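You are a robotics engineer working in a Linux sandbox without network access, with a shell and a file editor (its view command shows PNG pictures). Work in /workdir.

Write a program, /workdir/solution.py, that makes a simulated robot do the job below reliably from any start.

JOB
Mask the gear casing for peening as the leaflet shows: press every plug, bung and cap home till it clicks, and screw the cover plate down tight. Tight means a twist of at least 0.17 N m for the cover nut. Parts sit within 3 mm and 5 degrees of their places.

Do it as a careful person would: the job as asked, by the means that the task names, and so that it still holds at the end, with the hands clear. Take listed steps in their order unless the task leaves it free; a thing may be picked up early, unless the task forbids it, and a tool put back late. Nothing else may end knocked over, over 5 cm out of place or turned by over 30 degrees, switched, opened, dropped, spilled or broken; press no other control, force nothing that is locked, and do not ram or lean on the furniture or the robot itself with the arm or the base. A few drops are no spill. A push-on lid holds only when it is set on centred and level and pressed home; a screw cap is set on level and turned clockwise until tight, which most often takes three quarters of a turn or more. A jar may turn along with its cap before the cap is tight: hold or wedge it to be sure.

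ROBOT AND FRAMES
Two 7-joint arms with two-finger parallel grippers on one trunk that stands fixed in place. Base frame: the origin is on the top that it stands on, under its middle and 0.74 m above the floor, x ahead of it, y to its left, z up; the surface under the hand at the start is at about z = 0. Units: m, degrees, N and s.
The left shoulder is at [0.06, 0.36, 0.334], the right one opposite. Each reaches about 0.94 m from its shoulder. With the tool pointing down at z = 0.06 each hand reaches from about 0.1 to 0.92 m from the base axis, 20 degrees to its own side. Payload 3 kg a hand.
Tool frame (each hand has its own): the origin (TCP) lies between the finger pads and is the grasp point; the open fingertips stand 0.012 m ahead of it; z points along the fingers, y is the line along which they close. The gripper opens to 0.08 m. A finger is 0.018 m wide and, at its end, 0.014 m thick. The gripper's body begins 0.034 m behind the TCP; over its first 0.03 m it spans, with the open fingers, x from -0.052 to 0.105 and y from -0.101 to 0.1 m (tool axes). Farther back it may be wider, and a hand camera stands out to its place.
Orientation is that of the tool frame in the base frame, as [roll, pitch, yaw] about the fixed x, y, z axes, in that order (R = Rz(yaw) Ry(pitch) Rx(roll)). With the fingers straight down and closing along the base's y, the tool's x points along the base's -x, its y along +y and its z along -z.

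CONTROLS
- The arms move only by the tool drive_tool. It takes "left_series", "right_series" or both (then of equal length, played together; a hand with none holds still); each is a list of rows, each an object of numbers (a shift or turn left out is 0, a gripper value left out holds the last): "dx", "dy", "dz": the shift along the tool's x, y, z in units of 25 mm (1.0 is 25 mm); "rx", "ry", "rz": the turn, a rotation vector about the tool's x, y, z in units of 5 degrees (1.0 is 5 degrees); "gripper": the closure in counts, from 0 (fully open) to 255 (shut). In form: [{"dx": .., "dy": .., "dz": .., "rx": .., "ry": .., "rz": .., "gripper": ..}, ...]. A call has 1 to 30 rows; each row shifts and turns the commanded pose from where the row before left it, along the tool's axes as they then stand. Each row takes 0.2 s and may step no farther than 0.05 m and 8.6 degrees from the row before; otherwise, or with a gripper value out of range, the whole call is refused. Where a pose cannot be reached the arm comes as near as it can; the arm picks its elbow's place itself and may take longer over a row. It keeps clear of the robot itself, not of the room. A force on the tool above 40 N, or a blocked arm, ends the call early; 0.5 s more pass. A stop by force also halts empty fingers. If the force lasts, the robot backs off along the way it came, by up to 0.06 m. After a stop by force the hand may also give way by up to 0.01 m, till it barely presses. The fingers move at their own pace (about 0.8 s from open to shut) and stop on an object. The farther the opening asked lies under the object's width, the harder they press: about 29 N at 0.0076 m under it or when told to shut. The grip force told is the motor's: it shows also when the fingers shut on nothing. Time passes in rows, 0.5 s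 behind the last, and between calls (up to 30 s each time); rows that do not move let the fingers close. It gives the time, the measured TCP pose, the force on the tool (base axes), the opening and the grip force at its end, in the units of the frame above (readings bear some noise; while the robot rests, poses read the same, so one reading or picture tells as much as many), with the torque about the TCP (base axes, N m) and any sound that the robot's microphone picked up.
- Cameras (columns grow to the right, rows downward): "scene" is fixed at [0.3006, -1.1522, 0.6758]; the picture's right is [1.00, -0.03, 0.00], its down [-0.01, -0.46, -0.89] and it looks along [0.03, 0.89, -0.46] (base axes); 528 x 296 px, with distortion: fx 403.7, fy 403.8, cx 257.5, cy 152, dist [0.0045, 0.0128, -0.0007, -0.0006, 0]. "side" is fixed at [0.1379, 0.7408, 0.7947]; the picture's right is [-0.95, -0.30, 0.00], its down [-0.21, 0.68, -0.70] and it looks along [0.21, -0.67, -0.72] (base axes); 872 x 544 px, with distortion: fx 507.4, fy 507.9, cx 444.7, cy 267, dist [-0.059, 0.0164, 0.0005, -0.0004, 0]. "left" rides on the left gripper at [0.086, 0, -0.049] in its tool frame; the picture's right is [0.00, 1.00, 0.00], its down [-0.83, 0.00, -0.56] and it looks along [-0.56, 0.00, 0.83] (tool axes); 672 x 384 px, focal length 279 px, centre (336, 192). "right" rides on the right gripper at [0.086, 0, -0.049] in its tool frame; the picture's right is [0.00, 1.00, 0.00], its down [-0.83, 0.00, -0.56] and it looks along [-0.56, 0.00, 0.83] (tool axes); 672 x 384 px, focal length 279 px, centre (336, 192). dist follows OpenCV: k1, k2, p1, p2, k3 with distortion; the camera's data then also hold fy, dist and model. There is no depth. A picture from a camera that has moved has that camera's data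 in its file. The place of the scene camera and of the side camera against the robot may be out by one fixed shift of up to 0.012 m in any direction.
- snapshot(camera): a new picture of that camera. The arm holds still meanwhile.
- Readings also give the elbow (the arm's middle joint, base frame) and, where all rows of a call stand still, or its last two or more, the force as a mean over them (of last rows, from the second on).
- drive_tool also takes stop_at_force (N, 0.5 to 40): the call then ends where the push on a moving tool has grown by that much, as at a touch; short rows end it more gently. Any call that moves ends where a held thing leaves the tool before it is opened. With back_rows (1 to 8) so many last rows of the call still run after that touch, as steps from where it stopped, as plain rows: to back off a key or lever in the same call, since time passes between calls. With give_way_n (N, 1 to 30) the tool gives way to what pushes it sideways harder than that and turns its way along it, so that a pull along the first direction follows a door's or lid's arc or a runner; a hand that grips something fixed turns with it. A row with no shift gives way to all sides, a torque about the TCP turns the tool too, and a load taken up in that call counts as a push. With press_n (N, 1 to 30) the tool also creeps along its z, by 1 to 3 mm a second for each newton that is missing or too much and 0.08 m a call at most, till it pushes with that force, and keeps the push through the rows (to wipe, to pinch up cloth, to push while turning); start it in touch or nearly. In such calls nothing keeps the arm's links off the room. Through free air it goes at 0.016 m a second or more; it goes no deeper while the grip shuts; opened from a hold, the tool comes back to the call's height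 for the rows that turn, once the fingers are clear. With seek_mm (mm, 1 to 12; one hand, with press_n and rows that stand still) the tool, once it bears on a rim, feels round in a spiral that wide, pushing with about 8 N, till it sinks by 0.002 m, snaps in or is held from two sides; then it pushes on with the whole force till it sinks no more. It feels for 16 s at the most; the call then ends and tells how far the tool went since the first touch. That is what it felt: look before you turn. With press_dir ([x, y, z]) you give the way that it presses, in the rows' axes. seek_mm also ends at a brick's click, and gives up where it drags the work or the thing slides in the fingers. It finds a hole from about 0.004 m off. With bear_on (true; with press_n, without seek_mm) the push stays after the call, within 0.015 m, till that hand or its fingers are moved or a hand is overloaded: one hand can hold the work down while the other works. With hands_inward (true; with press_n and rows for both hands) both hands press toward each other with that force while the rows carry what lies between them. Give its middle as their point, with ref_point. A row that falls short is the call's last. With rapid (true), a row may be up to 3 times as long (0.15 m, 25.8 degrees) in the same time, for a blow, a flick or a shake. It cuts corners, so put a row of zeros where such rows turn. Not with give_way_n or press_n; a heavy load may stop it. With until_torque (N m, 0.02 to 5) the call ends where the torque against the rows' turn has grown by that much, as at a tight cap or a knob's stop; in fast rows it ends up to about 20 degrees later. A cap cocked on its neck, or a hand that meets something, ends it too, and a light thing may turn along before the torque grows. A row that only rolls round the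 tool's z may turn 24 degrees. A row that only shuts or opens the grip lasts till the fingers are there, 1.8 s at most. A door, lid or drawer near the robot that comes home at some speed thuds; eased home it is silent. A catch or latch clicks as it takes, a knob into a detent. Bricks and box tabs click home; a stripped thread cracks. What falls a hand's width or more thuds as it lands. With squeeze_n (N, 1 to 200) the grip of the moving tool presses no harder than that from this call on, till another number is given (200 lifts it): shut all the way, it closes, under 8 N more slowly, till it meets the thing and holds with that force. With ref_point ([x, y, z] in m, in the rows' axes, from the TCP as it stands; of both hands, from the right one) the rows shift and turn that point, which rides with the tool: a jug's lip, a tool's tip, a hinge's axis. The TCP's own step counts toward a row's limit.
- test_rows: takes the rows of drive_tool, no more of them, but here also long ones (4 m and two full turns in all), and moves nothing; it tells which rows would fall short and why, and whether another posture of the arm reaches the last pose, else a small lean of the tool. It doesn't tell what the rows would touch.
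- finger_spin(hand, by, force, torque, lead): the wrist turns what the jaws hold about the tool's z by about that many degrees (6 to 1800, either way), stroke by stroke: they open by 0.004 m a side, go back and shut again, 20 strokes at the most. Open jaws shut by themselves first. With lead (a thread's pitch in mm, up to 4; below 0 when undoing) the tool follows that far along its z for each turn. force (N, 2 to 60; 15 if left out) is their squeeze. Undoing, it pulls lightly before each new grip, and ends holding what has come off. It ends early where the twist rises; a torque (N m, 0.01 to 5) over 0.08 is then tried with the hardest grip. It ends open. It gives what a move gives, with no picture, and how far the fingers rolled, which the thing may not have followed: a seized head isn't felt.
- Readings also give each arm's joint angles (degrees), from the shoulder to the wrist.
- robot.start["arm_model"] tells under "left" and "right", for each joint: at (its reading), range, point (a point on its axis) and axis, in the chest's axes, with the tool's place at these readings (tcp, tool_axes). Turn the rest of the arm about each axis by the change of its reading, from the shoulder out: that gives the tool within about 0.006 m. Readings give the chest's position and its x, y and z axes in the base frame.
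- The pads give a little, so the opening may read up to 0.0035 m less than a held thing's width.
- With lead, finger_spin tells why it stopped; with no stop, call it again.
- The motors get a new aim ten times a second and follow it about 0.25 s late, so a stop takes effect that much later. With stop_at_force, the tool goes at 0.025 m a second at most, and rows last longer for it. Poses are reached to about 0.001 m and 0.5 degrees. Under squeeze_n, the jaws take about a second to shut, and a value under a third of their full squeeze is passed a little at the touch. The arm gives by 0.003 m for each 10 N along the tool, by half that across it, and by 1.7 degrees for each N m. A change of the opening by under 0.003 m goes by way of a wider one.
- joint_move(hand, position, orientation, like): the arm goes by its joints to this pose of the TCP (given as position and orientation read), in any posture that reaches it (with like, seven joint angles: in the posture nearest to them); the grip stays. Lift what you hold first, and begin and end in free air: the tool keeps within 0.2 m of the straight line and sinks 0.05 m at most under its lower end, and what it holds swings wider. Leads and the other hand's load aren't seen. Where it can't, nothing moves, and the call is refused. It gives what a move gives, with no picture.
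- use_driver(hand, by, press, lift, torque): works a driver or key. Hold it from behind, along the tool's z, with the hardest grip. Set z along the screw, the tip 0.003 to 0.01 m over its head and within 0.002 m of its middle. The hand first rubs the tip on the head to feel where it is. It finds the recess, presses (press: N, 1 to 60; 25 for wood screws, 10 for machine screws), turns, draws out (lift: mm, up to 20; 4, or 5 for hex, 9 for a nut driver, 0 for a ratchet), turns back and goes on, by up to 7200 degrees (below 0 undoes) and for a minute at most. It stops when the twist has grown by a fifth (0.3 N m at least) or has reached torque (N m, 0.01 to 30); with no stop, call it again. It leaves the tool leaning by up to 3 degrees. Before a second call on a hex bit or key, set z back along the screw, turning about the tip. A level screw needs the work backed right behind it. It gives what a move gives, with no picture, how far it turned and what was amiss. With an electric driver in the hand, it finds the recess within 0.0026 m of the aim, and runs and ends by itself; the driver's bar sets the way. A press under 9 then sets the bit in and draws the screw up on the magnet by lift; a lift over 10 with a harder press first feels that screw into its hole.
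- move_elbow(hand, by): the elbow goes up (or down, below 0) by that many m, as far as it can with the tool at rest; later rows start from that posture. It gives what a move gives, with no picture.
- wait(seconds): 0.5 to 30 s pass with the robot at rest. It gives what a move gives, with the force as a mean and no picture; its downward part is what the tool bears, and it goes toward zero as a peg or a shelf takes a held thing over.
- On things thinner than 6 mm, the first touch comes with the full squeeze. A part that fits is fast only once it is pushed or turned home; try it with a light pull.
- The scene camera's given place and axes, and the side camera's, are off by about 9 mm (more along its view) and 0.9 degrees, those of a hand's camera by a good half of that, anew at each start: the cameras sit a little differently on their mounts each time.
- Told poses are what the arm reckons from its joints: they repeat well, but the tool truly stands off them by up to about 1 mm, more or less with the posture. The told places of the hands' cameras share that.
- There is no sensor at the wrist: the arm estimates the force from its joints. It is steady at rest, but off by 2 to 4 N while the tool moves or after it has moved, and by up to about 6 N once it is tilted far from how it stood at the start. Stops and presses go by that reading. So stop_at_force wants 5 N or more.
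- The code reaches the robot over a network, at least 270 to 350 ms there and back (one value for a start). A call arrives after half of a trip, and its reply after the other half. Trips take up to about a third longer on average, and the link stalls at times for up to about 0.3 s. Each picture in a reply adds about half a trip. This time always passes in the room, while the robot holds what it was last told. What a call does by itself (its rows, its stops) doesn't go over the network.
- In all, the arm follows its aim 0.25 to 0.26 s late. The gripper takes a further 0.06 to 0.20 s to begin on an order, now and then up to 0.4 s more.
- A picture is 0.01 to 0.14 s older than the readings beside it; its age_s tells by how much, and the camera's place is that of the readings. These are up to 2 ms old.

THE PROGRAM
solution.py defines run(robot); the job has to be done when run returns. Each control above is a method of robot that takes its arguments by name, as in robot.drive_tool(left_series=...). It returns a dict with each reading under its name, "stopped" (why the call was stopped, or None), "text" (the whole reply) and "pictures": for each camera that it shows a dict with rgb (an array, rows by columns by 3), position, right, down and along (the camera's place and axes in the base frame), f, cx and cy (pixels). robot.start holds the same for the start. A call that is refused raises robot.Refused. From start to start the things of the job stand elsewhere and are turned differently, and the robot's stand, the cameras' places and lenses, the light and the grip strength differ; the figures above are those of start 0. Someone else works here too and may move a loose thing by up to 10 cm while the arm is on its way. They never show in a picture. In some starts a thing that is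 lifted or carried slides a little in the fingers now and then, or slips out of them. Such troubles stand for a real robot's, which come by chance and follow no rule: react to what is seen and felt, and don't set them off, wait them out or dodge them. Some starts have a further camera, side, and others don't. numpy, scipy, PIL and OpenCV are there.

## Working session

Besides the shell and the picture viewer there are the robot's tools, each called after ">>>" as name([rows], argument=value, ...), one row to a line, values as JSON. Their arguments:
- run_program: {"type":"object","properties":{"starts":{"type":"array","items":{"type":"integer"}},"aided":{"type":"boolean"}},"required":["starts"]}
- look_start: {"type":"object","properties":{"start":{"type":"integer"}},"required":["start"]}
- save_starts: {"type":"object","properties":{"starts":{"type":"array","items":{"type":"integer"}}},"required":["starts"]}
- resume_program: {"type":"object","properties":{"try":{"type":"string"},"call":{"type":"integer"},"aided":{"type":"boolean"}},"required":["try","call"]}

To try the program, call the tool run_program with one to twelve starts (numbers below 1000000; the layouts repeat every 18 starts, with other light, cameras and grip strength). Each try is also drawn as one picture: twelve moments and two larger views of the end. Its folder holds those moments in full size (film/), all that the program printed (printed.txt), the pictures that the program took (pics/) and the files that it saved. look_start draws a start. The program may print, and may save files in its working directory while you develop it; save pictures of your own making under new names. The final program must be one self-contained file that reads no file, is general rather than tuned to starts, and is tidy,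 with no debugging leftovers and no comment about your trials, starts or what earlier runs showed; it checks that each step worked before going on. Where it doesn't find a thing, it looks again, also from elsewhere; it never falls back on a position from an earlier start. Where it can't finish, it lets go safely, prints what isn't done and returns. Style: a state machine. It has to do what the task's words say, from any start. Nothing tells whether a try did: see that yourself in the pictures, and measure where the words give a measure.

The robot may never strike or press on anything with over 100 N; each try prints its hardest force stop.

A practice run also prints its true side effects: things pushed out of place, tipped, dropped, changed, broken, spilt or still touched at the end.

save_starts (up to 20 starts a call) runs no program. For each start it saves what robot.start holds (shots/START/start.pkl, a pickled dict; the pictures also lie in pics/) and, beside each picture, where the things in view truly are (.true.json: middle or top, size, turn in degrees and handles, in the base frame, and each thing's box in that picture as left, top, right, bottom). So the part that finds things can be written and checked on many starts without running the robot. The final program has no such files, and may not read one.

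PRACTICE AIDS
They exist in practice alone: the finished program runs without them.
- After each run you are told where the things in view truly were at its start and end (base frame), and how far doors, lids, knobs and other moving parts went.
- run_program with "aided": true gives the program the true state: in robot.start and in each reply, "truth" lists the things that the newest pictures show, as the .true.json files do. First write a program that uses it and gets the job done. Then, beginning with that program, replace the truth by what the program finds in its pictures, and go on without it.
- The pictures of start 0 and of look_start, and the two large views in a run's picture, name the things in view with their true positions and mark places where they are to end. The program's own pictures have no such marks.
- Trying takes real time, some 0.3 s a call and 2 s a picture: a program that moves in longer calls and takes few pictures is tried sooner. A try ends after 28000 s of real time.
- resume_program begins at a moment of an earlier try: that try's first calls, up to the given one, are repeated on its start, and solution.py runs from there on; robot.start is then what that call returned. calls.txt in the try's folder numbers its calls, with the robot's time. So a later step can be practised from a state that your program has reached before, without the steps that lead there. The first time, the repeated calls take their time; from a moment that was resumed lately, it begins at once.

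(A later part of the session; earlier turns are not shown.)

```bash
cd /workdir && cat src/d_camera.py src/e_shapes.py
```

```text
# ---------------------------------------------------------------- cameras

BENCH = np.array([[0.0, -0.80], [0.80, 0.95]])   # corners of the area that is searched
MAT_COLOUR = np.array([0.70, 1.0, 0.94])
# Hue from and to, and least saturation, once the picture is balanced on the mat.
COLOURS = {"red": (-15, 15, 0.45), "orange": (15, 31, 0.48), "gold": (31, 72, 0.40),
           "green": (95, 143, 0.36), "blue": (200, 240, 0.48)}
CELL = 2 * MM
BENCH_SHAPE = tuple(np.round((BENCH[1] - BENCH[0]) / CELL).astype(int))


def cell_to_xy(cell):
    return BENCH[0] + np.asarray(cell) * CELL


def within(point, radius):
    """The bench's cells that lie so near to a point."""
    rows, columns = np.ogrid[:BENCH_SHAPE[0], :BENCH_SHAPE[1]]
    row, column = (point[:2] - BENCH[0]) / CELL
    return np.hypot(rows - row, columns - column) * CELL < radius


def grown(mask, pixels):
    """A mask widened by so many pixels, or narrowed by a number below 0."""
    disc = cv2.getStructuringElement(cv2.MORPH_ELLIPSE, (2 * abs(pixels) + 1,) * 2)
    return (cv2.dilate if pixels > 0 else cv2.erode)(mask.astype(np.uint8), disc) > 0


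def mean_near(image, weight, blur):
    """The weighted mean of an image round each pixel."""
    weight = weight.astype(np.float32).reshape(weight.shape + (1,) * (image.ndim - 2))
    total = cv2.GaussianBlur(weight, (0, 0), blur).reshape(weight.shape)
    return cv2.GaussianBlur(image * weight, (0, 0), blur) / (total + 1e-6)


def without_specks(mask):
    """The mask with its small holes filled."""
    _, labels, stats, _ = cv2.connectedComponentsWithStats((~mask).astype(np.uint8), connectivity=4)
    return mask | (stats[:, cv2.CC_STAT_AREA] < 1200)[labels]


def axes_of(picture):
    return Rotation.from_matrix(np.array([picture["right"], picture["down"], picture["along"]]).T).as_matrix()


class Camera:
    """A hand camera; its mount in the tool frame is the told one until it is calibrated."""

    def __init__(self, hand, picture, tool):
        self.hand = hand
        self.told = self.mount = tool.inverse().then(Pose(np.array(picture["position"]), axes_of(picture)))
        self.f = picture["f"]
        self.balance = np.ones(3)
        self.centre = np.array([picture["cx"], picture["cy"]]) - 0.5

    def project(self, tool, points):
        """Pixels and depths of points."""
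        local = tool.then(self.mount).local(points)
        depth = local[..., 2]
        return local[..., :2] / np.maximum(depth, 1e-3)[..., None] * self.f + self.centre, depth


class View:
    """A picture of a hand camera, with the hand's pose and opening and the balls that fill the robot."""

    def __init__(self, camera, tool, opening, rgb, robot):
        self.camera, self.tool, self.opening, self.rgb, self.robot = camera, tool, opening, rgb, robot
        self.shade = np.log(cv2.GaussianBlur(rgb.mean(2, dtype=np.float32), (0, 0), 0.6) + 25)
        self.mat, self.masks = self._segment()
        self._covers, self._blinds, self._clear = {}, {}, (None, None)

    @property
    def clear(self):
        """A mask of where the robot is well out of the way."""
        if self._clear[0] is not self.camera.mount:
            self._clear = self.camera.mount, 1 - self.hidden(3 * MM)
        return self._clear[1]

    @cached_property
    def plate_shade(self):
        """Shades in which the mat counts as bright, so that the plate is dark on every ground."""
        red, green, _ = cv2.split(cv2.GaussianBlur(self.rgb * np.float32(self.camera.balance), (0, 0), 0.7))
        return np.log(green + 2.5 * np.maximum(green - red, 0) + 25)

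    def black(self):
        """A mask of what is colourless and darker than the mat."""
        green = cv2.GaussianBlur(self.rgb[..., 1], (0, 0), 1.0)
        level = np.median(green[self.mat]) if self.mat.mean() > 0.02 else 100
        return (green < 0.92 * level) & ~self.mat & ~np.any(list(self.masks.values()), axis=0)

    def _segment(self):
        """Masks of the mat and of each colour of part."""
        rgb = cv2.GaussianBlur(self.rgb.astype(np.float32), (0, 0), 0.6)
        red, green, blue = rgb.transpose(2, 0, 1)
        teal = (green > 1.2 * red) & (blue > 1.05 * red) & (green > 0.9 * blue) & (green > 40)
        if teal.mean() > 0.08:
            self.camera.balance = MAT_COLOUR / np.median(rgb[teal] / green[teal, None], axis=0)
        rgb *= self.camera.balance.astype(np.float32)
        hue, saturation, value = cv2.split(cv2.cvtColor(rgb / 255, cv2.COLOR_RGB2HSV))
        hue = (hue + 30) % 360 - 30
        hue[(self.rgb[..., 0] > 250) & (hue > 31) & (hue < 36)] = 30     # glare shifts orange
        masks = {name: (hue >= low) & (hue < high) & (saturation > least) & (value * saturation > 0.06)
                 for name, (low, high, least) in COLOURS.items()}
        for name in ("orange", "gold"):                 # these also form fringes round other parts
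            masks[name] &= grown(grown(masks[name], -1), 2)
        masks["gold"] = without_specks(masks["gold"])
        return (abs(hue - 168) < 22) & (saturation > 0.15) & (value > 0.08), masks

    def cover(self, colour):
        """How much of each pixel the colour covers, and the points of its outline."""
        if colour not in self._covers:
            mask, rgb = self.masks[colour], self.rgb.astype(np.float32)
            core, near = grown(mask, -1), grown(mask, 2)
            rgb -= 0.7 * rgb.mean(2, keepdims=True)
            back = mean_near(rgb, ~near + 1e-3 * ~mask, 2.0)
            step = mean_near(rgb, core + 0.05 * mask, 1.0) - back
            share = ((rgb - back) * step).sum(2) / ((step ** 2).sum(2) + 1e-3)
            share = np.where(core, 1, np.clip(share, 0, 1) * near).astype(np.float32)
            points = []
            for way, (a, b) in zip(np.eye(2), ((share[:, :-1], share[:, 1:]), (share[:-1], share[1:]))):
                at = np.nonzero((a > 0.5) != (b > 0.5))
                points.append(np.c_[at[::-1]] + np.outer((0.5 - a[at]) / (b[at] - a[at]), way))
            self._covers[colour] = share.astype(np.float16), np.vstack(points)
        return self._covers[colour]

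    def blind(self, colour, pixels):
        """Which of these pixels say nothing of a part of that colour."""
        if colour not in self._blinds:
            others = np.any([mask for name, mask in self.masks.items() if name != colour], axis=0)
            dark = grown(grown(self.rgb.max(2) < 24, -1), 2) & ~self.masks[colour]
            self._blinds[colour] = grown(others, 1) | dark | (self.hidden(MM) > 0)
        return map_coordinates(self._blinds[colour].view(np.uint8), pixels.T[::-1], order=0, cval=1) > 0

    @property
    def pose(self):
        return self.tool.then(self.camera.mount)

    def project(self, points):
        return self.camera.project(self.tool, points)

    def rays(self, pixels):
        flat = (np.asarray(pixels) - self.camera.centre) / self.camera.f
        return unit(np.concatenate([flat, np.ones(flat.shape[:-1] + (1,))], -1) @ self.pose.R.T)

    def hidden(self, spare):
        """A mask of where the hand's own fingers and the rest of the robot show."""
        outlines = [self.tool.place([[x * (half + spare), side * (self.opening / 2 + y), z + spare]
                                     for z, half, inner, outer in piece
                                     for x in (-1, 1) for y in (inner - spare, outer + spare)])
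                    for side in (-1, 1) for piece in zip(FINGER_SHAPE, FINGER_SHAPE[1:])]
        circle = turn(2, np.arange(0, 360, 30))[:, :2, 0]
        outlines += [ball[:3] + ball[3] * circle @ across(unit(ball[:3] - self.pose.p)) for ball in self.robot]
        mask = np.zeros(self.shade.shape, np.uint8)
        for pixels, depth in map(self.project, outlines):
            if depth.min() > 0.01:
                cv2.fillConvexPoly(mask, cv2.convexHull(np.round(pixels).astype(np.int32)), 1)
        return mask

    def hollow(self, point, radius):
        """How much darker than the gold round it the picture is at a point."""
        pixel, depth = self.project(point)
        size = 2 * int(1.2 * radius * self.camera.f / depth) + 3
        gold = self.shade * self.masks["gold"]
        dark = cv2.morphologyEx(gold, cv2.MORPH_BLACKHAT, cv2.getStructuringElement(cv2.MORPH_ELLIPSE, (size, size)))
        return cv2.getRectSubPix(dark * self.masks["gold"], (size // 2, size // 2), pixel.tolist()).max()

    def from_above(self, image, z, outside=0.0):
        """An image of this view's size, redrawn on the bench's cells at that height."""
        cam, pose = self.camera, self.pose
        lens = np.array([[cam.f, 0, cam.centre[0]], [0, cam.f, cam.centre[1]], [0, 0, 1]])
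        cells = np.c_[[0, CELL, 0], [CELL, 0, 0], np.r_[BENCH[0], z] - pose.p]
        warp = lens @ pose.R.T @ cells
        plan = cv2.warpPerspective(np.asarray(image, np.float32), warp, BENCH_SHAPE[::-1],
                                   flags=cv2.INTER_LINEAR | cv2.WARP_INVERSE_MAP, borderValue=outside)
        rows, columns = np.ogrid[:BENCH_SHAPE[0], :BENCH_SHAPE[1]]
        plan[warp[2, 0] * columns + warp[2, 1] * rows + warp[2, 2] < 0.02] = outside
        return plan

    def shows(self, points):
        """Which points lie in the picture, clear of the robot."""
        pixels, depth = self.project(points)
        return (map_coordinates(self.clear, pixels.T[::-1], order=0) > 0) & (depth > 0.02)

    def edges(self, points, ways, reach, shade):
        """Where the shade turns from dark to bright near these points, going along their ways.

        Gives which points have such an edge, its pixels and its normals.
        """
        pixels, _ = self.project(points)
        tangent = unit(self.project(points + np.cross(UP, ways) * 0.1 * MM)[0] - pixels + 1e-9)
        normal = tangent[:, ::-1] * [-1, 1]
        normal *= np.sign(((self.project(points + ways * MM)[0] - pixels) * normal).sum(1))[:, None]
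        steps = np.arange(-reach, reach + 0.01, 0.25)
        line = pixels[:, None] + normal[:, None] * steps[:, None]
        rise = np.gradient(map_coordinates(shade, line.T[::-1], order=1, mode="nearest").T, axis=1)
        best = rise.argmax(1)
        found = self.shows(points) & (best > 0) & (best < len(steps) - 1) & (rise.max(1) > 0.015)
        return found, line[np.arange(len(best)), best][found], normal[found]


# ------------------------------------------ finding the casing, calibration

def open_edges(seats):
    """Edge points of all openings that are still open, and their ways outward."""
    outlines = [seat.outline() for seat in seats if not seat.filled]
    return tuple(np.vstack(column) for column in zip(*outlines, np.zeros((2, 0, 3))))


def contrast_pattern(points, ways, inside=2 * MM, outside=3 * MM):
    """Points on both sides of an outline, and weights that answer to a dark inside."""
    return (np.vstack([points - ways * inside, points + ways * outside]),
            np.repeat([-1.0, 1.0], len(points)) / len(points))


def search(maps, pattern, yaws, allowed=1.0):
    """The pose on the bench at which a pattern answers best in one of the maps, and how well."""
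    points, weights = pattern
    half = int(np.linalg.norm(points[:, :2], axis=1).max() / CELL) + 2
    best, found = -np.inf, None
    for yaw in yaws:
        kernel = np.zeros((2 * half + 1,) * 2, np.float32)
        cells = np.round(points @ turn(2, yaw).T / CELL).astype(int) + half
        np.add.at(kernel, (cells[:, 0], cells[:, 1]), weights)
        for plan in maps:
            scores = cv2.filter2D(plan, -1, kernel, borderType=cv2.BORDER_CONSTANT) * allowed
            cell = np.unravel_index(scores.argmax(), scores.shape)
            if scores[cell] > best:
                best, found = float(scores[cell]), flat_pose(*cell_to_xy(cell), yaw)
    return found, best


def shade_map(view, z=HOLE_EDGE_Z, shade=None):
    """The view's shades on the bench's cells at that height; what it doesn't show is left even."""
    shown = view.from_above(view.clear, z)
    shade = view.from_above(view.shade if shade is None else shade, z)
    return np.clip(shade - mean_near(shade, shown, 8), -0.4, 0.4) * (shown > 0.99)


def find_casing(views, seats):
    """The casing's rough pose, or None."""
    pose, score = search([shade_map(view) for view in views],
                         contrast_pattern(*open_edges(seats)), range(-180, 180, 5))
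    return pose if score > 0.25 else None


def casing_shift(view, seats, casing):
    """By how much the casing seems shifted in a close view; that takes up the arm's own error there."""
    points, ways = open_edges(seats)
    points, ways = casing.place(points), ways @ casing.R.T
    covered = grown(np.any(list(view.masks.values()), axis=0), 3).view(np.uint8)
    steep = unit(view.pose.p - points)[:, 2] > 0.62
    chosen = steep & (map_coordinates(covered, view.project(points)[0].T[::-1], order=0) == 0)
    points, ways, shift = points[chosen], ways[chosen], np.zeros(3)
    for reach in (5, 3, 2) if len(points) else ():
        found, pixels, normal = view.edges(points + shift, ways, reach, view.shade)

        def misfit(values):
            moved, _ = view.project(points[found] + np.r_[values, 0] * MM)
            return np.r_[((moved - pixels) * normal).sum(1), values]

        shift[:2] = least_squares(misfit, shift[:2] / MM, loss="cauchy", f_scale=0.7).x * MM
    return shift


def calibrate(views, seats, casing):
    """Fits the cameras' mounts and the casing's pose to the edges of its openings.

    Gives the pose and the median misfit in pixels.
    """
    cameras = list({view.camera.hand: view.camera for view in views}.values())
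    points, ways = open_edges(seats)
    guesses = {}
    for view in views:
        guess, score = search([shade_map(view)], contrast_pattern(points, ways),
                              [heading(casing.R[:, 0])], within(casing.p, 0.04))
        if score > 0.15:
            guesses[view] = guess

    def apply(values):
        for camera, change in zip(cameras, values[3:].reshape(-1, 6)):
            camera.mount = camera.told.then(
                Pose(change[:3] * MM, from_rotvec(np.radians(change[3:] / 10))))
        return flat_pose(values[0] * MM, values[1] * MM, values[2])

    def misfit(values, seen):
        placed = apply(values).place(points)
        return np.concatenate([((view.project(placed[found])[0] - pixels) * normal).sum(1)
                               for view, (found, pixels, normal) in seen.items()] + [values[3:] * 0.1])

    values = np.r_[casing.p[:2] / MM, heading(casing.R[:, 0]), np.zeros(6 * len(cameras))]
    for reach in (5, 4, 3, 2, 2):
        seen = {view: view.edges(guess.place(points), ways @ guess.R.T, reach, view.shade)
                for view, guess in guesses.items()}
        fit = least_squares(misfit, values, args=(seen,), loss="soft_l1", f_scale=0.5, max_nfev=30)
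        values = fit.x
        guesses = dict.fromkeys(guesses, apply(values))
    return apply(values), float(np.median(abs(fit.fun)))


# ------------------------------------------------ fitting parts to pictures

@dataclass
class Sight:
    """Rays that graze a part's outline, with how far each may be off and how much it counts."""
    eyes: np.ndarray
    rays: np.ndarray
    errors: np.ndarray
    weights: np.ndarray

    @staticmethod
    def of(view, pixels, point):
        """Each view counts as eight rays, however many it has."""
        pixels = pixels[::len(pixels) // 160 + 1]
        count, eye = len(pixels), view.pose.p
        error = 3.2 * MM * np.linalg.norm(point - eye)
        return Sight(np.tile(eye, (count, 1)), view.rays(pixels), np.full(count, error),
                     np.full(count, 8 / max(count, 30)))

    @staticmethod
    def joined(sights):
        return Sight(*(np.concatenate(column) for column in zip(*(vars(s).values() for s in sights))))

    def only(self, chosen):
        return Sight(*(column[chosen] for column in vars(self).values()))


@dataclass(eq=False)
class Part:
    """A part, by the pose of its middle, and the sights that this pose rests on."""
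    kind: Kind
    pose: Pose
    sights: list = field(default_factory=list)
    examined: bool = False   # it was looked at closely from two sides
    proof: float = 0.0       # how surely a cap's open end is where the pose has it

    @property
    def axis(self):
        return self.pose.R[:, 2]

    @property
    def tilt(self):
        return angle_between(self.axis, UP)

    def skin(self):
        return self.pose.place(skin_of(self.kind))

    def misses(self, view, pixels):
        rays = view.rays(pixels)
        return misses(self.kind, self.pose.p, self.axis, np.broadcast_to(view.pose.p, rays.shape), rays)


def pose_along(middle, axis):
    return Pose(np.array(middle), np.column_stack([*across(axis), axis]))


def box_skin(low, high, spacing):
    """Points on the faces of a box."""
    lines = [np.linspace(a, b, int(np.ceil((b - a) / spacing)) + 1) for a, b in zip(low, high)]
    points = np.stack(np.meshgrid(*lines), -1).reshape(-1, 3)
    return points[((points == low) | (points == high)).any(1)]


@lru_cache
def skin_of(kind):
    """Points on a part's surface, from its middle."""
    if kind is PLATE:
        return box_skin(-PLATE_HALF, PLATE_HALF, MM)
    circles = [(radius, z) for low, high, radius in kind.rings
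               for z in np.linspace(low, high, int((high - low) / MM) + 2)]
    circles += [(r, z) for low, high, radius in kind.rings
                for r in np.arange(MM / 2, radius, MM) for z in (low, high)]
    return np.vstack([turn(2, np.linspace(0, 360, int(7 * r / MM) + 2))[:, :, 0] * r
                      + [0, 0, z - kind.length / 2] for r, z in circles])


def lowest_of(kind, axes):
    """How far under its middle a round part reaches."""
    up = axes[..., 2:]
    ends = np.r_[kind.rings[:, 0], kind.rings[:, 1]] - kind.length / 2
    return (np.tile(kind.rings[:, 2], 2) * np.sqrt(np.maximum(1 - up ** 2, 0)) - ends * up).max(-1)


def misses(kind, middles, axes, eyes, rays):
    """By how much each ray misses a round part, for one pose or many; below 0 where it hits."""
    cos = axes @ rays.T
    sin = np.sqrt(np.maximum(1 - cos ** 2, 1e-10))
    side = abs(axes @ np.cross(rays, eyes).T - np.cross(middles, axes) @ rays.T) / sin + 1e-7
    along = (axes @ eyes.T - (axes * middles).sum(-1, keepdims=True)
             - cos * ((eyes * rays).sum(1) - middles @ rays.T)) / sin
    nearest = np.inf
    for low, high, radius in kind.rings:
        minor = np.maximum(radius * abs(cos), MM)
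        straight = np.maximum((high - low) / 2 * sin + radius * abs(cos) - minor, 0)
        beyond = np.maximum(abs(along - (low + high - kind.length) / 2 * sin) - straight, 0) / minor
        size = np.sqrt((side / radius) ** 2 + beyond ** 2)
        slope = np.sqrt((side / radius ** 2) ** 2 + (beyond / minor) ** 2)
        nearest = np.minimum(nearest, size * (size - 1) / slope)
    return nearest


def fit_round(kind, middles, axes, sight, prior, slack=(8, 6, 4, 3, 2, 1.5, 1.5, 1.5, 1.5)):
    """Moves each of several poses of a round part till its outline lies on the sight's rays.

    The prior gives further misfits for poses; slack is what counts as an outlier in each round.
    """
    for allowed in slack:
        first = unit(np.cross(axes, [0.31, 0.53, 0.79]))
        shifts, leans = np.zeros((2, 6) + axes.shape)
        shifts[1:4] = np.eye(3)[:, None] * MM
        leans[4:] = np.array([first, np.cross(axes, first)]) / 15
        moved = middles + 0.05 * shifts, unit(axes + 0.05 * leans)
        outline = misses(kind, *moved, sight.eyes, sight.rays) / sight.errors
        beliefs = prior(*moved)
        weights = np.c_[sight.weights / (1 + (outline[0] / allowed) ** 2) ** 2,
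                        1 / (1 + (beliefs[0] / 3) ** 2)]
        misfit = np.concatenate([outline, beliefs], -1)
        slopes = ((misfit[1:] - misfit[0]) / 0.05).transpose(1, 0, 2)
        weighted = slopes * weights[:, None]
        step = -np.linalg.solve(weighted @ slopes.transpose(0, 2, 1) + 0.02 * np.eye(5),
                                weighted @ misfit[0, :, :, None])[..., 0]
        step /= np.maximum(1, abs(step).max(1, keepdims=True) / 5)
        middles = middles + np.einsum("hk,khi->hi", step, shifts[1:])
        axes = unit(axes + np.einsum("hk,khi->hi", step, leans[1:]))
    return middles, axes


def squared(held, kind):
    """A part's pose in the tool frame once the pads have centred it and turned it square to them."""
    held = leaned(held, held.p * [1, 0, 1], unit(held.R[:, 2] * [1, 0, 1]))
    if kind is PLATE:
        width = np.array([0, np.sign(held.R[1, 0]), 0])
        held.R = np.column_stack([width, np.cross(held.R[:, 2], width), held.R[:, 2]])
    return held


def fit_held(kind, pose, tool, sight):
    """Fits a round part between the fingers; the pads keep it centred and square to them."""
    def prior(middles, axes):
        return np.concatenate([(middles - pose.p) @ tool.R / (np.array([0.6, 0.2, 1.5]) * MM),
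                               (axes - pose.R[:, 2]) @ tool.R / [0.04, 0.015, 0.04]], -1)

    middles, axes = fit_round(kind, pose.p[None], pose.R[None, :, 2], sight, prior,
                              (20, 16, 12, 8, 6, 4, 3, 2, 2))
    return leaned(pose, middles[0], axes[0])


def resting_axes(kind):
    """The ways in which a round part may rest: upright first."""
    lying = [turn(2, np.arange(0, 360, 45)) @ turn(1, tilt)[:, 2] for tilt in kind.lying]
    return np.vstack([UP, *lying, -UP])


def plate_edges(pose, eye):
    """Points on the plate's outline as it shows from there, and the ways outward."""
    ways = np.repeat([[1, 0, 0], [-1, 0, 0], [0, 1, 0], [0, -1, 0]], 12, axis=0)
    points = (ways + ways[:, [1, 0, 2]] * np.tile(np.linspace(-0.88, 0.88, 12), 4)[:, None]) * PLATE_HALF
    faces_eye = ((pose.local(eye) - points) * ways).sum(1) > 0
    points[:, 2] = np.where(faces_eye, -PLATE_HALF[2], PLATE_HALF[2])
    return points, ways


def fit_plate(views, pose, spread, reaches=(5, 3, 2)):
    """Fits the plate to its edges; spread is how far it may move, in mm and degrees about its axes.

    Gives its pose and the share of its outline that was found there.
    """
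    start, values = pose, np.zeros(6)

    def moved(change):
        return start.then(Pose(change[:3] * MM, from_rotvec(np.radians(change[3:]))))

    def misfit(change, seen):
        return np.concatenate([((view.project(moved(change).place(points))[0] - pixels) * normal).sum(1)
                               for view, points, pixels, normal in seen] + [change / spread])

    for reach in reaches:
        seen, shown = [], 0
        for view in views:
            points, ways = plate_edges(pose, view.pose.p)
            scale = view.camera.f * MM / np.linalg.norm(pose.p - view.pose.p)
            found, pixels, normal = view.edges(pose.place(points), ways @ pose.R.T,
                                               reach * max(scale, 0.8), view.plate_shade)
            seen.append((view, points[found], pixels, normal))
            shown += view.shows(pose.place(points)).sum()
        fit = least_squares(misfit, values, args=(seen,), loss="soft_l1", f_scale=0.5, max_nfev=20)
        values, pose = fit.x, moved(fit.x)
    return pose, (abs(fit.fun[:-6]) < 1.2).sum() / max(shown, 16)
```

```bash
cd /workdir && cat src/f_room.py
```

```text
# ------------------------------------------------------------------- room

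FINE_SHAPE = (2 * BENCH_SHAPE[0], 2 * BENCH_SHAPE[1])   # height maps have cells of 1 mm
CLUTTER_HEIGHT, WALL_HEIGHT = 0.17, 0.9
PLATE_SPREAD = (8, 8, 2, 1.5, 1.5, 5)


def cells_of(points, origin=BENCH[0], shape=FINE_SHAPE):
    cells = np.rint((points[..., :2] - origin) / MM).astype(int)
    return np.clip(cells[..., 0], 0, shape[0] - 1), np.clip(cells[..., 1], 0, shape[1] - 1)


def stamp(heights, pose, shape):
    """Raises a height map to the blocks of a shape."""
    for outline, top in shape:
        mask = np.zeros(FINE_SHAPE, np.uint8)
        corners = (pose.place(outline)[:, :2] - BENCH[0]) / MM
        cv2.fillConvexPoly(mask, np.rint(corners[:, ::-1] * 16).astype(np.int32), 1, shift=4)
        np.maximum(heights, top, out=heights, where=mask > 0)


def rim_of(outline, count=40):
    """Points along a convex outline, and the ways outward."""
    sides = np.roll(outline, -1, 0) - outline
    points = outline[:, None] + sides[:, None] * np.linspace(0.04, 0.96, count)[:, None]
    return points.reshape(-1, 3), np.repeat(unit(np.cross(sides, UP)), count, axis=0)


def find_outline(mat, points, ways, yaws):
    """The pose of an outline with mat outside it and none inside, or None."""
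    pose, score = search([mat], contrast_pattern(points, ways, 4 * MM, 4 * MM), yaws)
    spots, weights = contrast_pattern(points, ways, 2 * MM, 2 * MM)
    smooth = cv2.GaussianBlur(mat, (0, 0), 1.0)

    def moved(change):
        return pose.then(flat_pose(change[0] * MM, change[1] * MM, change[2] / 2))

    def misfit(change):
        cells = (moved(change).place(spots)[:, :2] - BENCH[0]) / CELL
        return -weights @ map_coordinates(smooth, cells.T, order=1)

    best = minimize(misfit, np.zeros(3), method="Nelder-Mead", options={"initial_simplex": 2 * np.eye(4, 3)})
    return moved(best.x) if score > 0.5 else None


class Room:
    """What is known of the bench: the furniture as height maps, and the parts."""

    def __init__(self):
        self.seats = make_seats()
        self.casing, self.surveyed = None, False
        self.loose, self.fitted = [], []
        # The top of all that isn't a part; till the bench is mapped, its back counts as tall.
        ahead = BENCH[0, 0] + np.indices(FINE_SHAPE, np.float32)[0] * MM
        self.ground = np.clip(1.75 * (ahead - 0.46), 0.09, 0.28)
        self.floor = self.ground                         # the same without rims, rings and studs
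        self.barred = np.zeros(FINE_SHAPE, bool)         # where no part can rest

    def furnish(self, views):
        """Maps the casing, tray, rack, leaflet, clutter and wall; tells if the leaflet was found."""
        shown = np.max([view.from_above(view.clear, 9 * MM) for view in views], axis=0) > 0.99
        mat = np.max([view.from_above(view.mat * view.clear, 9 * MM) for view in views], axis=0)
        self.ground = np.zeros(FINE_SHAPE, np.float32)
        stamp(self.ground, self.casing, CASING_SHAPE)

        def unclaimed():
            return np.where(shown & (self.ground[::2, ::2] == 0), mat, np.float32(0.5))

        tray = find_outline(unclaimed(), *rim_of(TRAY_SHAPE[0][0]), range(-90, 90, 3))
        if tray:
            stamp(self.ground, tray, TRAY_SHAPE)
        rack = find_outline(unclaimed(), *rim_of(RACK_SHAPE[0][0]), range(-45, 45, 3))
        if rack:
            stamp(self.ground, self._turned_rack(views, rack), RACK_SHAPE)
        points, ways = rim_of(block(15, 210, 0, 15)[0], 60)
        front = (ways[:, 0] < 0.5) & ((ways[:, 0] < -0.5) | (np.arange(len(ways)) % 3 == 0))
        stand = find_outline(unclaimed(), points[front], ways[front], range(-30, 30, 2))
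        tall = np.zeros(FINE_SHAPE, np.float32)
        if stand:
            stamp(tall, stand, STAND_SHAPE)
        self._add_clutter(tall, mat > 0.5)
        self.barred = tall > 0
        self.barred[:, np.repeat((mat > 0.5).sum(0) < 25, 2)] = True
        self.ground = np.maximum(self.ground, tall)
        self.floor = cv2.morphologyEx(self.ground, cv2.MORPH_OPEN, np.ones((27, 27), np.uint8))
        return stand is not None

    @staticmethod
    def _turned_rack(views, rack):
        """The rack's pose, turned by quarters so that its sockets lie where they show."""
        rims = [rim_of(outline, 1) for outline, _ in RACK_SHAPE[1:]]
        pattern = contrast_pattern(*map(np.vstack, zip(*rims)), 6 * MM, -2 * MM)
        turned, _ = search([shade_map(view, 22 * MM) for view in views if view.shows(rack.p[None])[0]], pattern,
                           heading(rack.R[:, 0]) + np.arange(0, 360, 90), within(rack.p, 5 * MM))
        return Pose(rack.p, turned.R) if turned else rack

    def _add_clutter(self, tall, mat):
        """Whatever hides the mat and reaches back to the wall is taken to be tall."""
        rows, columns = (np.nonzero(mat.sum(axis) > 25)[0] for axis in (1, 0))
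        unknown = ~mat & ~grown((self.ground + tall)[::2, ::2] > 0, 3)
        unknown[:round((self.casing.p[0] - BENCH[0, 0]) / CELL)] = False
        unknown[:, :columns[0] + 4] = unknown[:, columns[-1] - 4:] = False
        _, labels = cv2.connectedComponents(grown(grown(unknown, -10), 10).view(np.uint8))
        clutter = (labels > 0) & np.isin(labels, labels[rows[-1] - 12:])
        tall[np.repeat(np.repeat(clutter, 2, 0), 2, 1) & (tall == 0)] = CLUTTER_HEIGHT
        tall[2 * rows[-1]:] = WALL_HEIGHT

    def heights(self, without=None):
        """The height map with the parts on it."""
        heights = self.ground.copy()
        for part in self.loose + self.fitted:
            if part is not without:
                skin = part.skin()
                np.maximum.at(heights, cells_of(skin), skin[:, 2])
        return heights

    def seat_pose(self, seat):
        """The pose of a part's middle when it is home there."""
        return self.casing.then(flat_pose(*seat.at[:2], 90 * (seat.kind is PLATE),
                                          seat.at[2] + seat.kind.length / 2))

    def part_on(self, seat):
        middle = self.seat_pose(seat).p
        return min(self.fitted, key=lambda part: np.linalg.norm(part.pose.p - middle))

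    def clear(self, seat):
        """Takes note that a seat is empty after all."""
        self.fitted.remove(self.part_on(seat))
        seat.filled = seat.done = False

    # -- round parts in pictures

    def _usable(self, view, pixels, colour, middle, without=None):
        """Which pixels could show a part at that place: nothing hides it, no other part is there."""
        eye = view.pose.p
        back = np.linalg.norm(middle - eye) - np.arange(0, 0.12, 3 * MM)
        points = eye + view.rays(pixels)[:, None] * back[back > 0, None]
        ground = self.ground[cells_of(points)]
        level = min(self.floor[cells_of(middle)], middle[2])
        hidden = (ground + 3 * MM > points[..., 2]) & (ground > level + 6 * MM)
        usable = ~view.blind(colour, pixels) & ~hidden.any(1)
        for part in self.loose + self.fitted:
            if part is not without and part.kind.colour == colour:
                usable &= part.misses(view, pixels) > 3.5 * MM * np.linalg.norm(part.pose.p - eye)
        return usable

    def sight(self, view, kind, middle, spare, without=None):
        """The rays of a view along the outline of that colour, near a place."""
        pixels = view.cover(kind.colour)[1]
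        off = np.cross(view.rays(pixels), middle - view.pose.p)
        pixels = pixels[np.linalg.norm(off, axis=1) < np.hypot(kind.radius, kind.length / 2) + spare]
        pixels = pixels[self._usable(view, pixels, kind.colour, middle, without)]
        return Sight.of(view, pixels, middle)

    def overlap(self, view, kind, middles, axes, without=None):
        """For poses near each other: the shares of the part's outline that show its colour, that
        don't, and that the colour spills over it."""
        middle = np.median(middles, axis=0)
        centre, depth = view.project(middle)
        radius = (np.hypot(kind.radius, kind.length / 2) + 9 * MM) * view.camera.f / max(depth, 0.02)
        if depth < 0.03 or (abs(centre - view.camera.centre) > view.camera.centre + radius).any():
            return np.zeros((3, len(middles)))
        steps = np.arange(-round(radius), radius, max(1, round(radius / 20)))
        pixels = np.rint(centre) + np.stack(np.meshgrid(steps, steps), -1).reshape(-1, 2)
        rays = view.rays(pixels)
        miss = misses(kind, middles, axes, np.broadcast_to(view.pose.p, rays.shape), rays)
        usable = self._usable(view, pixels, kind.colour, middle, without)
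        share = map_coordinates(view.cover(kind.colour)[0].astype(np.float32), pixels.T[::-1], order=0) > 0.5
        inside, around = miss < 0, (miss >= 0) & (miss < 4 * MM)
        counts = [(inside & share & usable), (inside & ~share & usable), (around & share & usable)]
        return np.sum(counts, axis=2) / np.maximum(inside.sum(1), 1)

    def match(self, views, kind, middles, axes, without=None):
        """How well each pose agrees with the views, from 0 to 1, and how many views' worth shows."""
        hit, lack, spill = sum(self.overlap(view, kind, middles, axes, without) for view in views)
        return hit / (hit + lack + spill + 0.02), hit + lack

    def _resting(self, kind, middles, axes):
        """A prior for fits: the parts rest on the floor under them and keep their tilts."""
        floors, tilts = self.floor[cells_of(middles)], axes[:, 2]
        upright = abs(tilts) > 0.95

        def prior(moved, leaned):
            sunk = (floors + lowest_of(kind, leaned) - moved[..., 2]) / (2 * MM)
            lean = np.where(upright[:, None], leaned * [1, 1, 0] / 0.06, (leaned - axes) * UP / 0.12)
            return np.concatenate([sunk[..., None], lean], -1)
        return prior

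    def _spots(self, view, colour):
        """Pixels amid the patches of a colour that no known part accounts for."""
        mask = view.masks[colour].copy()
        pixels = np.argwhere(mask)[:, ::-1]
        for part in self.loose + self.fitted:
            if part.kind.colour == colour and len(pixels):
                known = pixels[part.misses(view, pixels) < 2 * MM]
                mask[known[:, 1], known[:, 0]] = False
        count, labels, stats, _ = cv2.connectedComponentsWithStats(mask.view(np.uint8))
        for label in np.nonzero(stats[1:count, cv2.CC_STAT_AREA] > 25)[0] + 1:
            patch = np.argwhere(labels == label)[:, ::-1]
            middle = self._landing(view, patch.mean(0), np.array([12 * MM]))
            if middle is None:
                continue
            area = len(patch) * (view.project(middle[0])[1] / view.camera.f) ** 2
            whole = max(2 * kind.radius * kind.length for kind in KINDS if kind.colour == colour)
            if 40 * MM ** 2 < area < 4 * whole:
                yield patch.mean(0)
                if area > 0.7 * whole:                   # perhaps two parts that touch
                    offsets = patch - patch.mean(0)
                    first = offsets @ np.linalg.svd(offsets, full_matrices=False)[2][0] > 0
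                    yield from (patch[first].mean(0), patch[~first].mean(0))

    def _landing(self, view, pixel, heights):
        """Where a pixel's ray comes down to those heights over the floor; None if no part can be there."""
        line = view.pose.p + np.outer(np.arange(0.04, 0.8, MM), view.rays(pixel))
        cells = cells_of(line)
        low = line[:, 2] - self.floor[cells] < heights[:, None]
        steps = low.argmax(1)
        inside = (line[steps, :2] > BENCH[0]) & (line[steps, :2] < BENCH[1])
        return line[steps] if low.any(1).all() and inside.all() and not self.barred[cells][steps].all() else None

    def _candidate(self, views, view, colour, pixel):
        """The part of that colour that best explains the patch at this pixel, or None."""
        best, found = 0.0, None
        for kind in KINDS:
            axes = resting_axes(kind)
            middles = self._landing(view, pixel, lowest_of(kind, axes)) if kind.colour == colour else None
            if middles is None:
                continue
            sight = Sight.joined([self.sight(each, kind, middles[0], 12 * MM) for each in views])
            sight = sight.only(slice(None, None, len(sight.rays) // 350 + 1))
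            sight.weights *= 2
            middles, axes = fit_round(kind, middles, axes, sight, self._resting(kind, middles, axes))
            scores, _ = self.match(views, kind, middles, axes)
            scores += 0.02 * (axes[:, 2] > 0.95)
            if scores.max() > best:
                best, found = scores.max(), Part(kind, pose_along(middles[scores.argmax()], axes[scores.argmax()]))
        return found

    def _add_sights(self, part, views):
        """Adds what these views show of a part, and fits it to the sharpest of all its sights."""
        for view in views:
            sight = self.sight(view, part.kind, part.pose.p, 5 * MM, part)
            near = abs(misses(part.kind, part.pose.p, part.axis, sight.eyes, sight.rays)) < 2 * MM + sight.errors
            if near.sum() > 12:
                part.sights.append(sight.only(near))
        part.sights = sorted(part.sights, key=lambda sight: sight.errors[0])[:7]
        if part.sights:
            part.pose = self._refitted(part, Sight.joined(part.sights), (3, 2, 1.5, 1.5, 1.5))
        if part.kind is STUD_CAP:
            self._find_open_end(part, views)

    @staticmethod
    def _find_open_end(cap, views):
        """Turns a cap's pose over if the dark hole shows at the other end."""
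        for view in views:
            toward = view.pose.p - cap.pose.p
            facing = cap.axis @ unit(toward)
            end = cap.pose.p + np.sign(facing) * cap.axis * cap.kind.length / 2
            if abs(facing) > 0.3 and view.shows(end[None])[0]:
                cap.proof -= facing * (min(view.hollow(end, 4 * MM), 0.4) - 0.2) / (toward @ toward)
        if cap.proof < 0:
            cap.pose, cap.proof = cap.pose.then(Pose(np.zeros(3), turn(0, 180))), -cap.proof

    def _refitted(self, part, sight, slack):
        middles, axes = part.pose.p[None], part.axis[None]
        middles, axes = fit_round(part.kind, middles, axes, sight, self._resting(part.kind, middles, axes), slack)
        return leaned(part.pose, middles[0], axes[0])

    def detect(self, views):
        """Adds the round parts that these views show and that aren't known yet."""
        candidates = {}
        for least in (0.84, 0.76, 0.62):
            for view, colour in product(views, COLOURS):
                for pixel in list(self._spots(view, colour)):
                    if any(part.kind.colour == colour and part.misses(view, pixel[None])[0] < 0
                           for part in self.loose):
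                        continue
                    key = (view, colour, *np.rint(pixel))
                    if key not in candidates:
                        candidates[key] = self._candidate(views, view, colour, pixel)
                    part = candidates[key]
                    if part:
                        score, shown = self.match(views, part.kind, part.pose.p[None], part.axis[None])
                        if score[0] > least and shown[0] > 0.55:
                            self._add_sights(part, views)
                            self.loose.append(part)

    def review(self, view):
        """Checks the loose parts near a new view: refines them, drops those that are gone, adds new ones."""
        for part in [part for part in self.loose if np.linalg.norm(part.pose.p - view.pose.p) < 0.3]:
            if not (self._review_plate if part.kind is PLATE else self._review_round)(part, view):
                self.loose.remove(part)
        self.detect([view])

    def _review_round(self, part, view):
        score, shown = self.match([view], part.kind, part.pose.p[None], part.axis[None], part)
        if shown[0] < 0.5:
            return True
        if score[0] < 0.75:
            sight = self.sight(view, part.kind, part.pose.p, 8 * MM, part)
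            pose = self._refitted(part, sight, (16, 12, 8, 6, 4, 3, 2, 2))
            if self.match([view], part.kind, pose.p[None], pose.R[None, :, 2], part)[0][0] < 0.6:
                return False
            if np.linalg.norm(pose.p - part.pose.p) > 4 * MM:
                part.pose, part.sights, part.examined = pose, [], False
        self._add_sights(part, [view])
        return True

    def shows_at(self, view, kind, pose):
        """Whether a view agrees with a part at that pose; one that can't show it does."""
        if kind is PLATE:
            fitted, share = fit_plate([view], pose, [3, 3, 0.3, 0.3, 0.3, 2])
            return (view.shows(pose.place(plate_edges(pose, view.pose.p)[0])).mean() < 0.5
                    or share > 0.4 and np.linalg.norm(fitted.p - pose.p) < 3 * MM)
        own = next((part for part in self.fitted if np.linalg.norm(part.pose.p - pose.p) < 9 * MM), None)
        score, shown = self.match([view], kind, pose.p[None], pose.R[None, :, 2], own)
        return shown[0] < 0.3 or score[0] > 0.6

    def in_hand(self, view, kind, pose):
        """The pose of a held part that is believed to be near that pose, or None if it doesn't show."""
        if kind is PLATE:
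            pose, share = fit_plate([view], pose, [0.2, 4, 1, 2, 0.2, 0.2], (6, 4, 2))
            return pose if share > 0.25 else None
        pose = fit_held(kind, pose, view.tool, self.sight(view, kind, pose.p, 8 * MM))
        return pose if self.match([view], kind, pose.p[None], pose.R[None, :, 2])[0][0] > 0.5 else None

    # -- the plate

    def detect_plate(self, views):
        """Adds the plate, if these views show it lying on the bench or on the casing."""
        rim, ways = rim_of(block(*PLATE_HALF[:2] / MM, 0)[0], 20)
        pattern = (np.vstack([rim * 0.3, rim - ways * 5 * MM, rim + ways * 7 * MM]),
                   np.repeat([0.5, 0.5, -0.6], len(rim)) / len(rim))
        floor, best, found = self.floor[::2, ::2], 0.5, None
        free = ~grown(self.barred[::2, ::2], 8)
        for level, allowed in ((2 * MM, free & (floor < 15 * MM)), (62 * MM, free & (floor > 40 * MM))):
            black, shown = (sum(view.from_above(view.clear * mask(view), level + 8 * MM) for view in views)
                            for mask in (View.black, lambda view: 1))
            for _ in range(3):
                pose, score = search([black / np.maximum(shown, 1)], pattern, range(0, 180, 5), allowed)
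                if score < 0.5:
                    break
                allowed = allowed & ~within(pose.p, 0.04)
                under = max(level, self.floor[cells_of(pose.p)])
                pose, share = fit_plate(views, pose.shifted(UP * (under + PLATE_HALF[2])), PLATE_SPREAD, (5, 4, 3, 2))
                if share > best:
                    best, found = share, Part(PLATE, pose, list(views))
        if found:
            self.loose.append(found)

    @staticmethod
    def _review_plate(plate, view):
        if view.shows(plate.pose.place(plate_edges(plate.pose, view.pose.p)[0])).mean() < 0.6:
            return True
        pose, share = fit_plate([view], plate.pose, [3, 3, 0.5, 1, 1, 2])
        plate.sights = sorted(plate.sights + [view], key=lambda view: np.linalg.norm(view.pose.p - pose.p))[:6]
        plate.pose, _ = fit_plate(plate.sights, pose, PLATE_SPREAD, (3, 2))
        return share > 0.45
```

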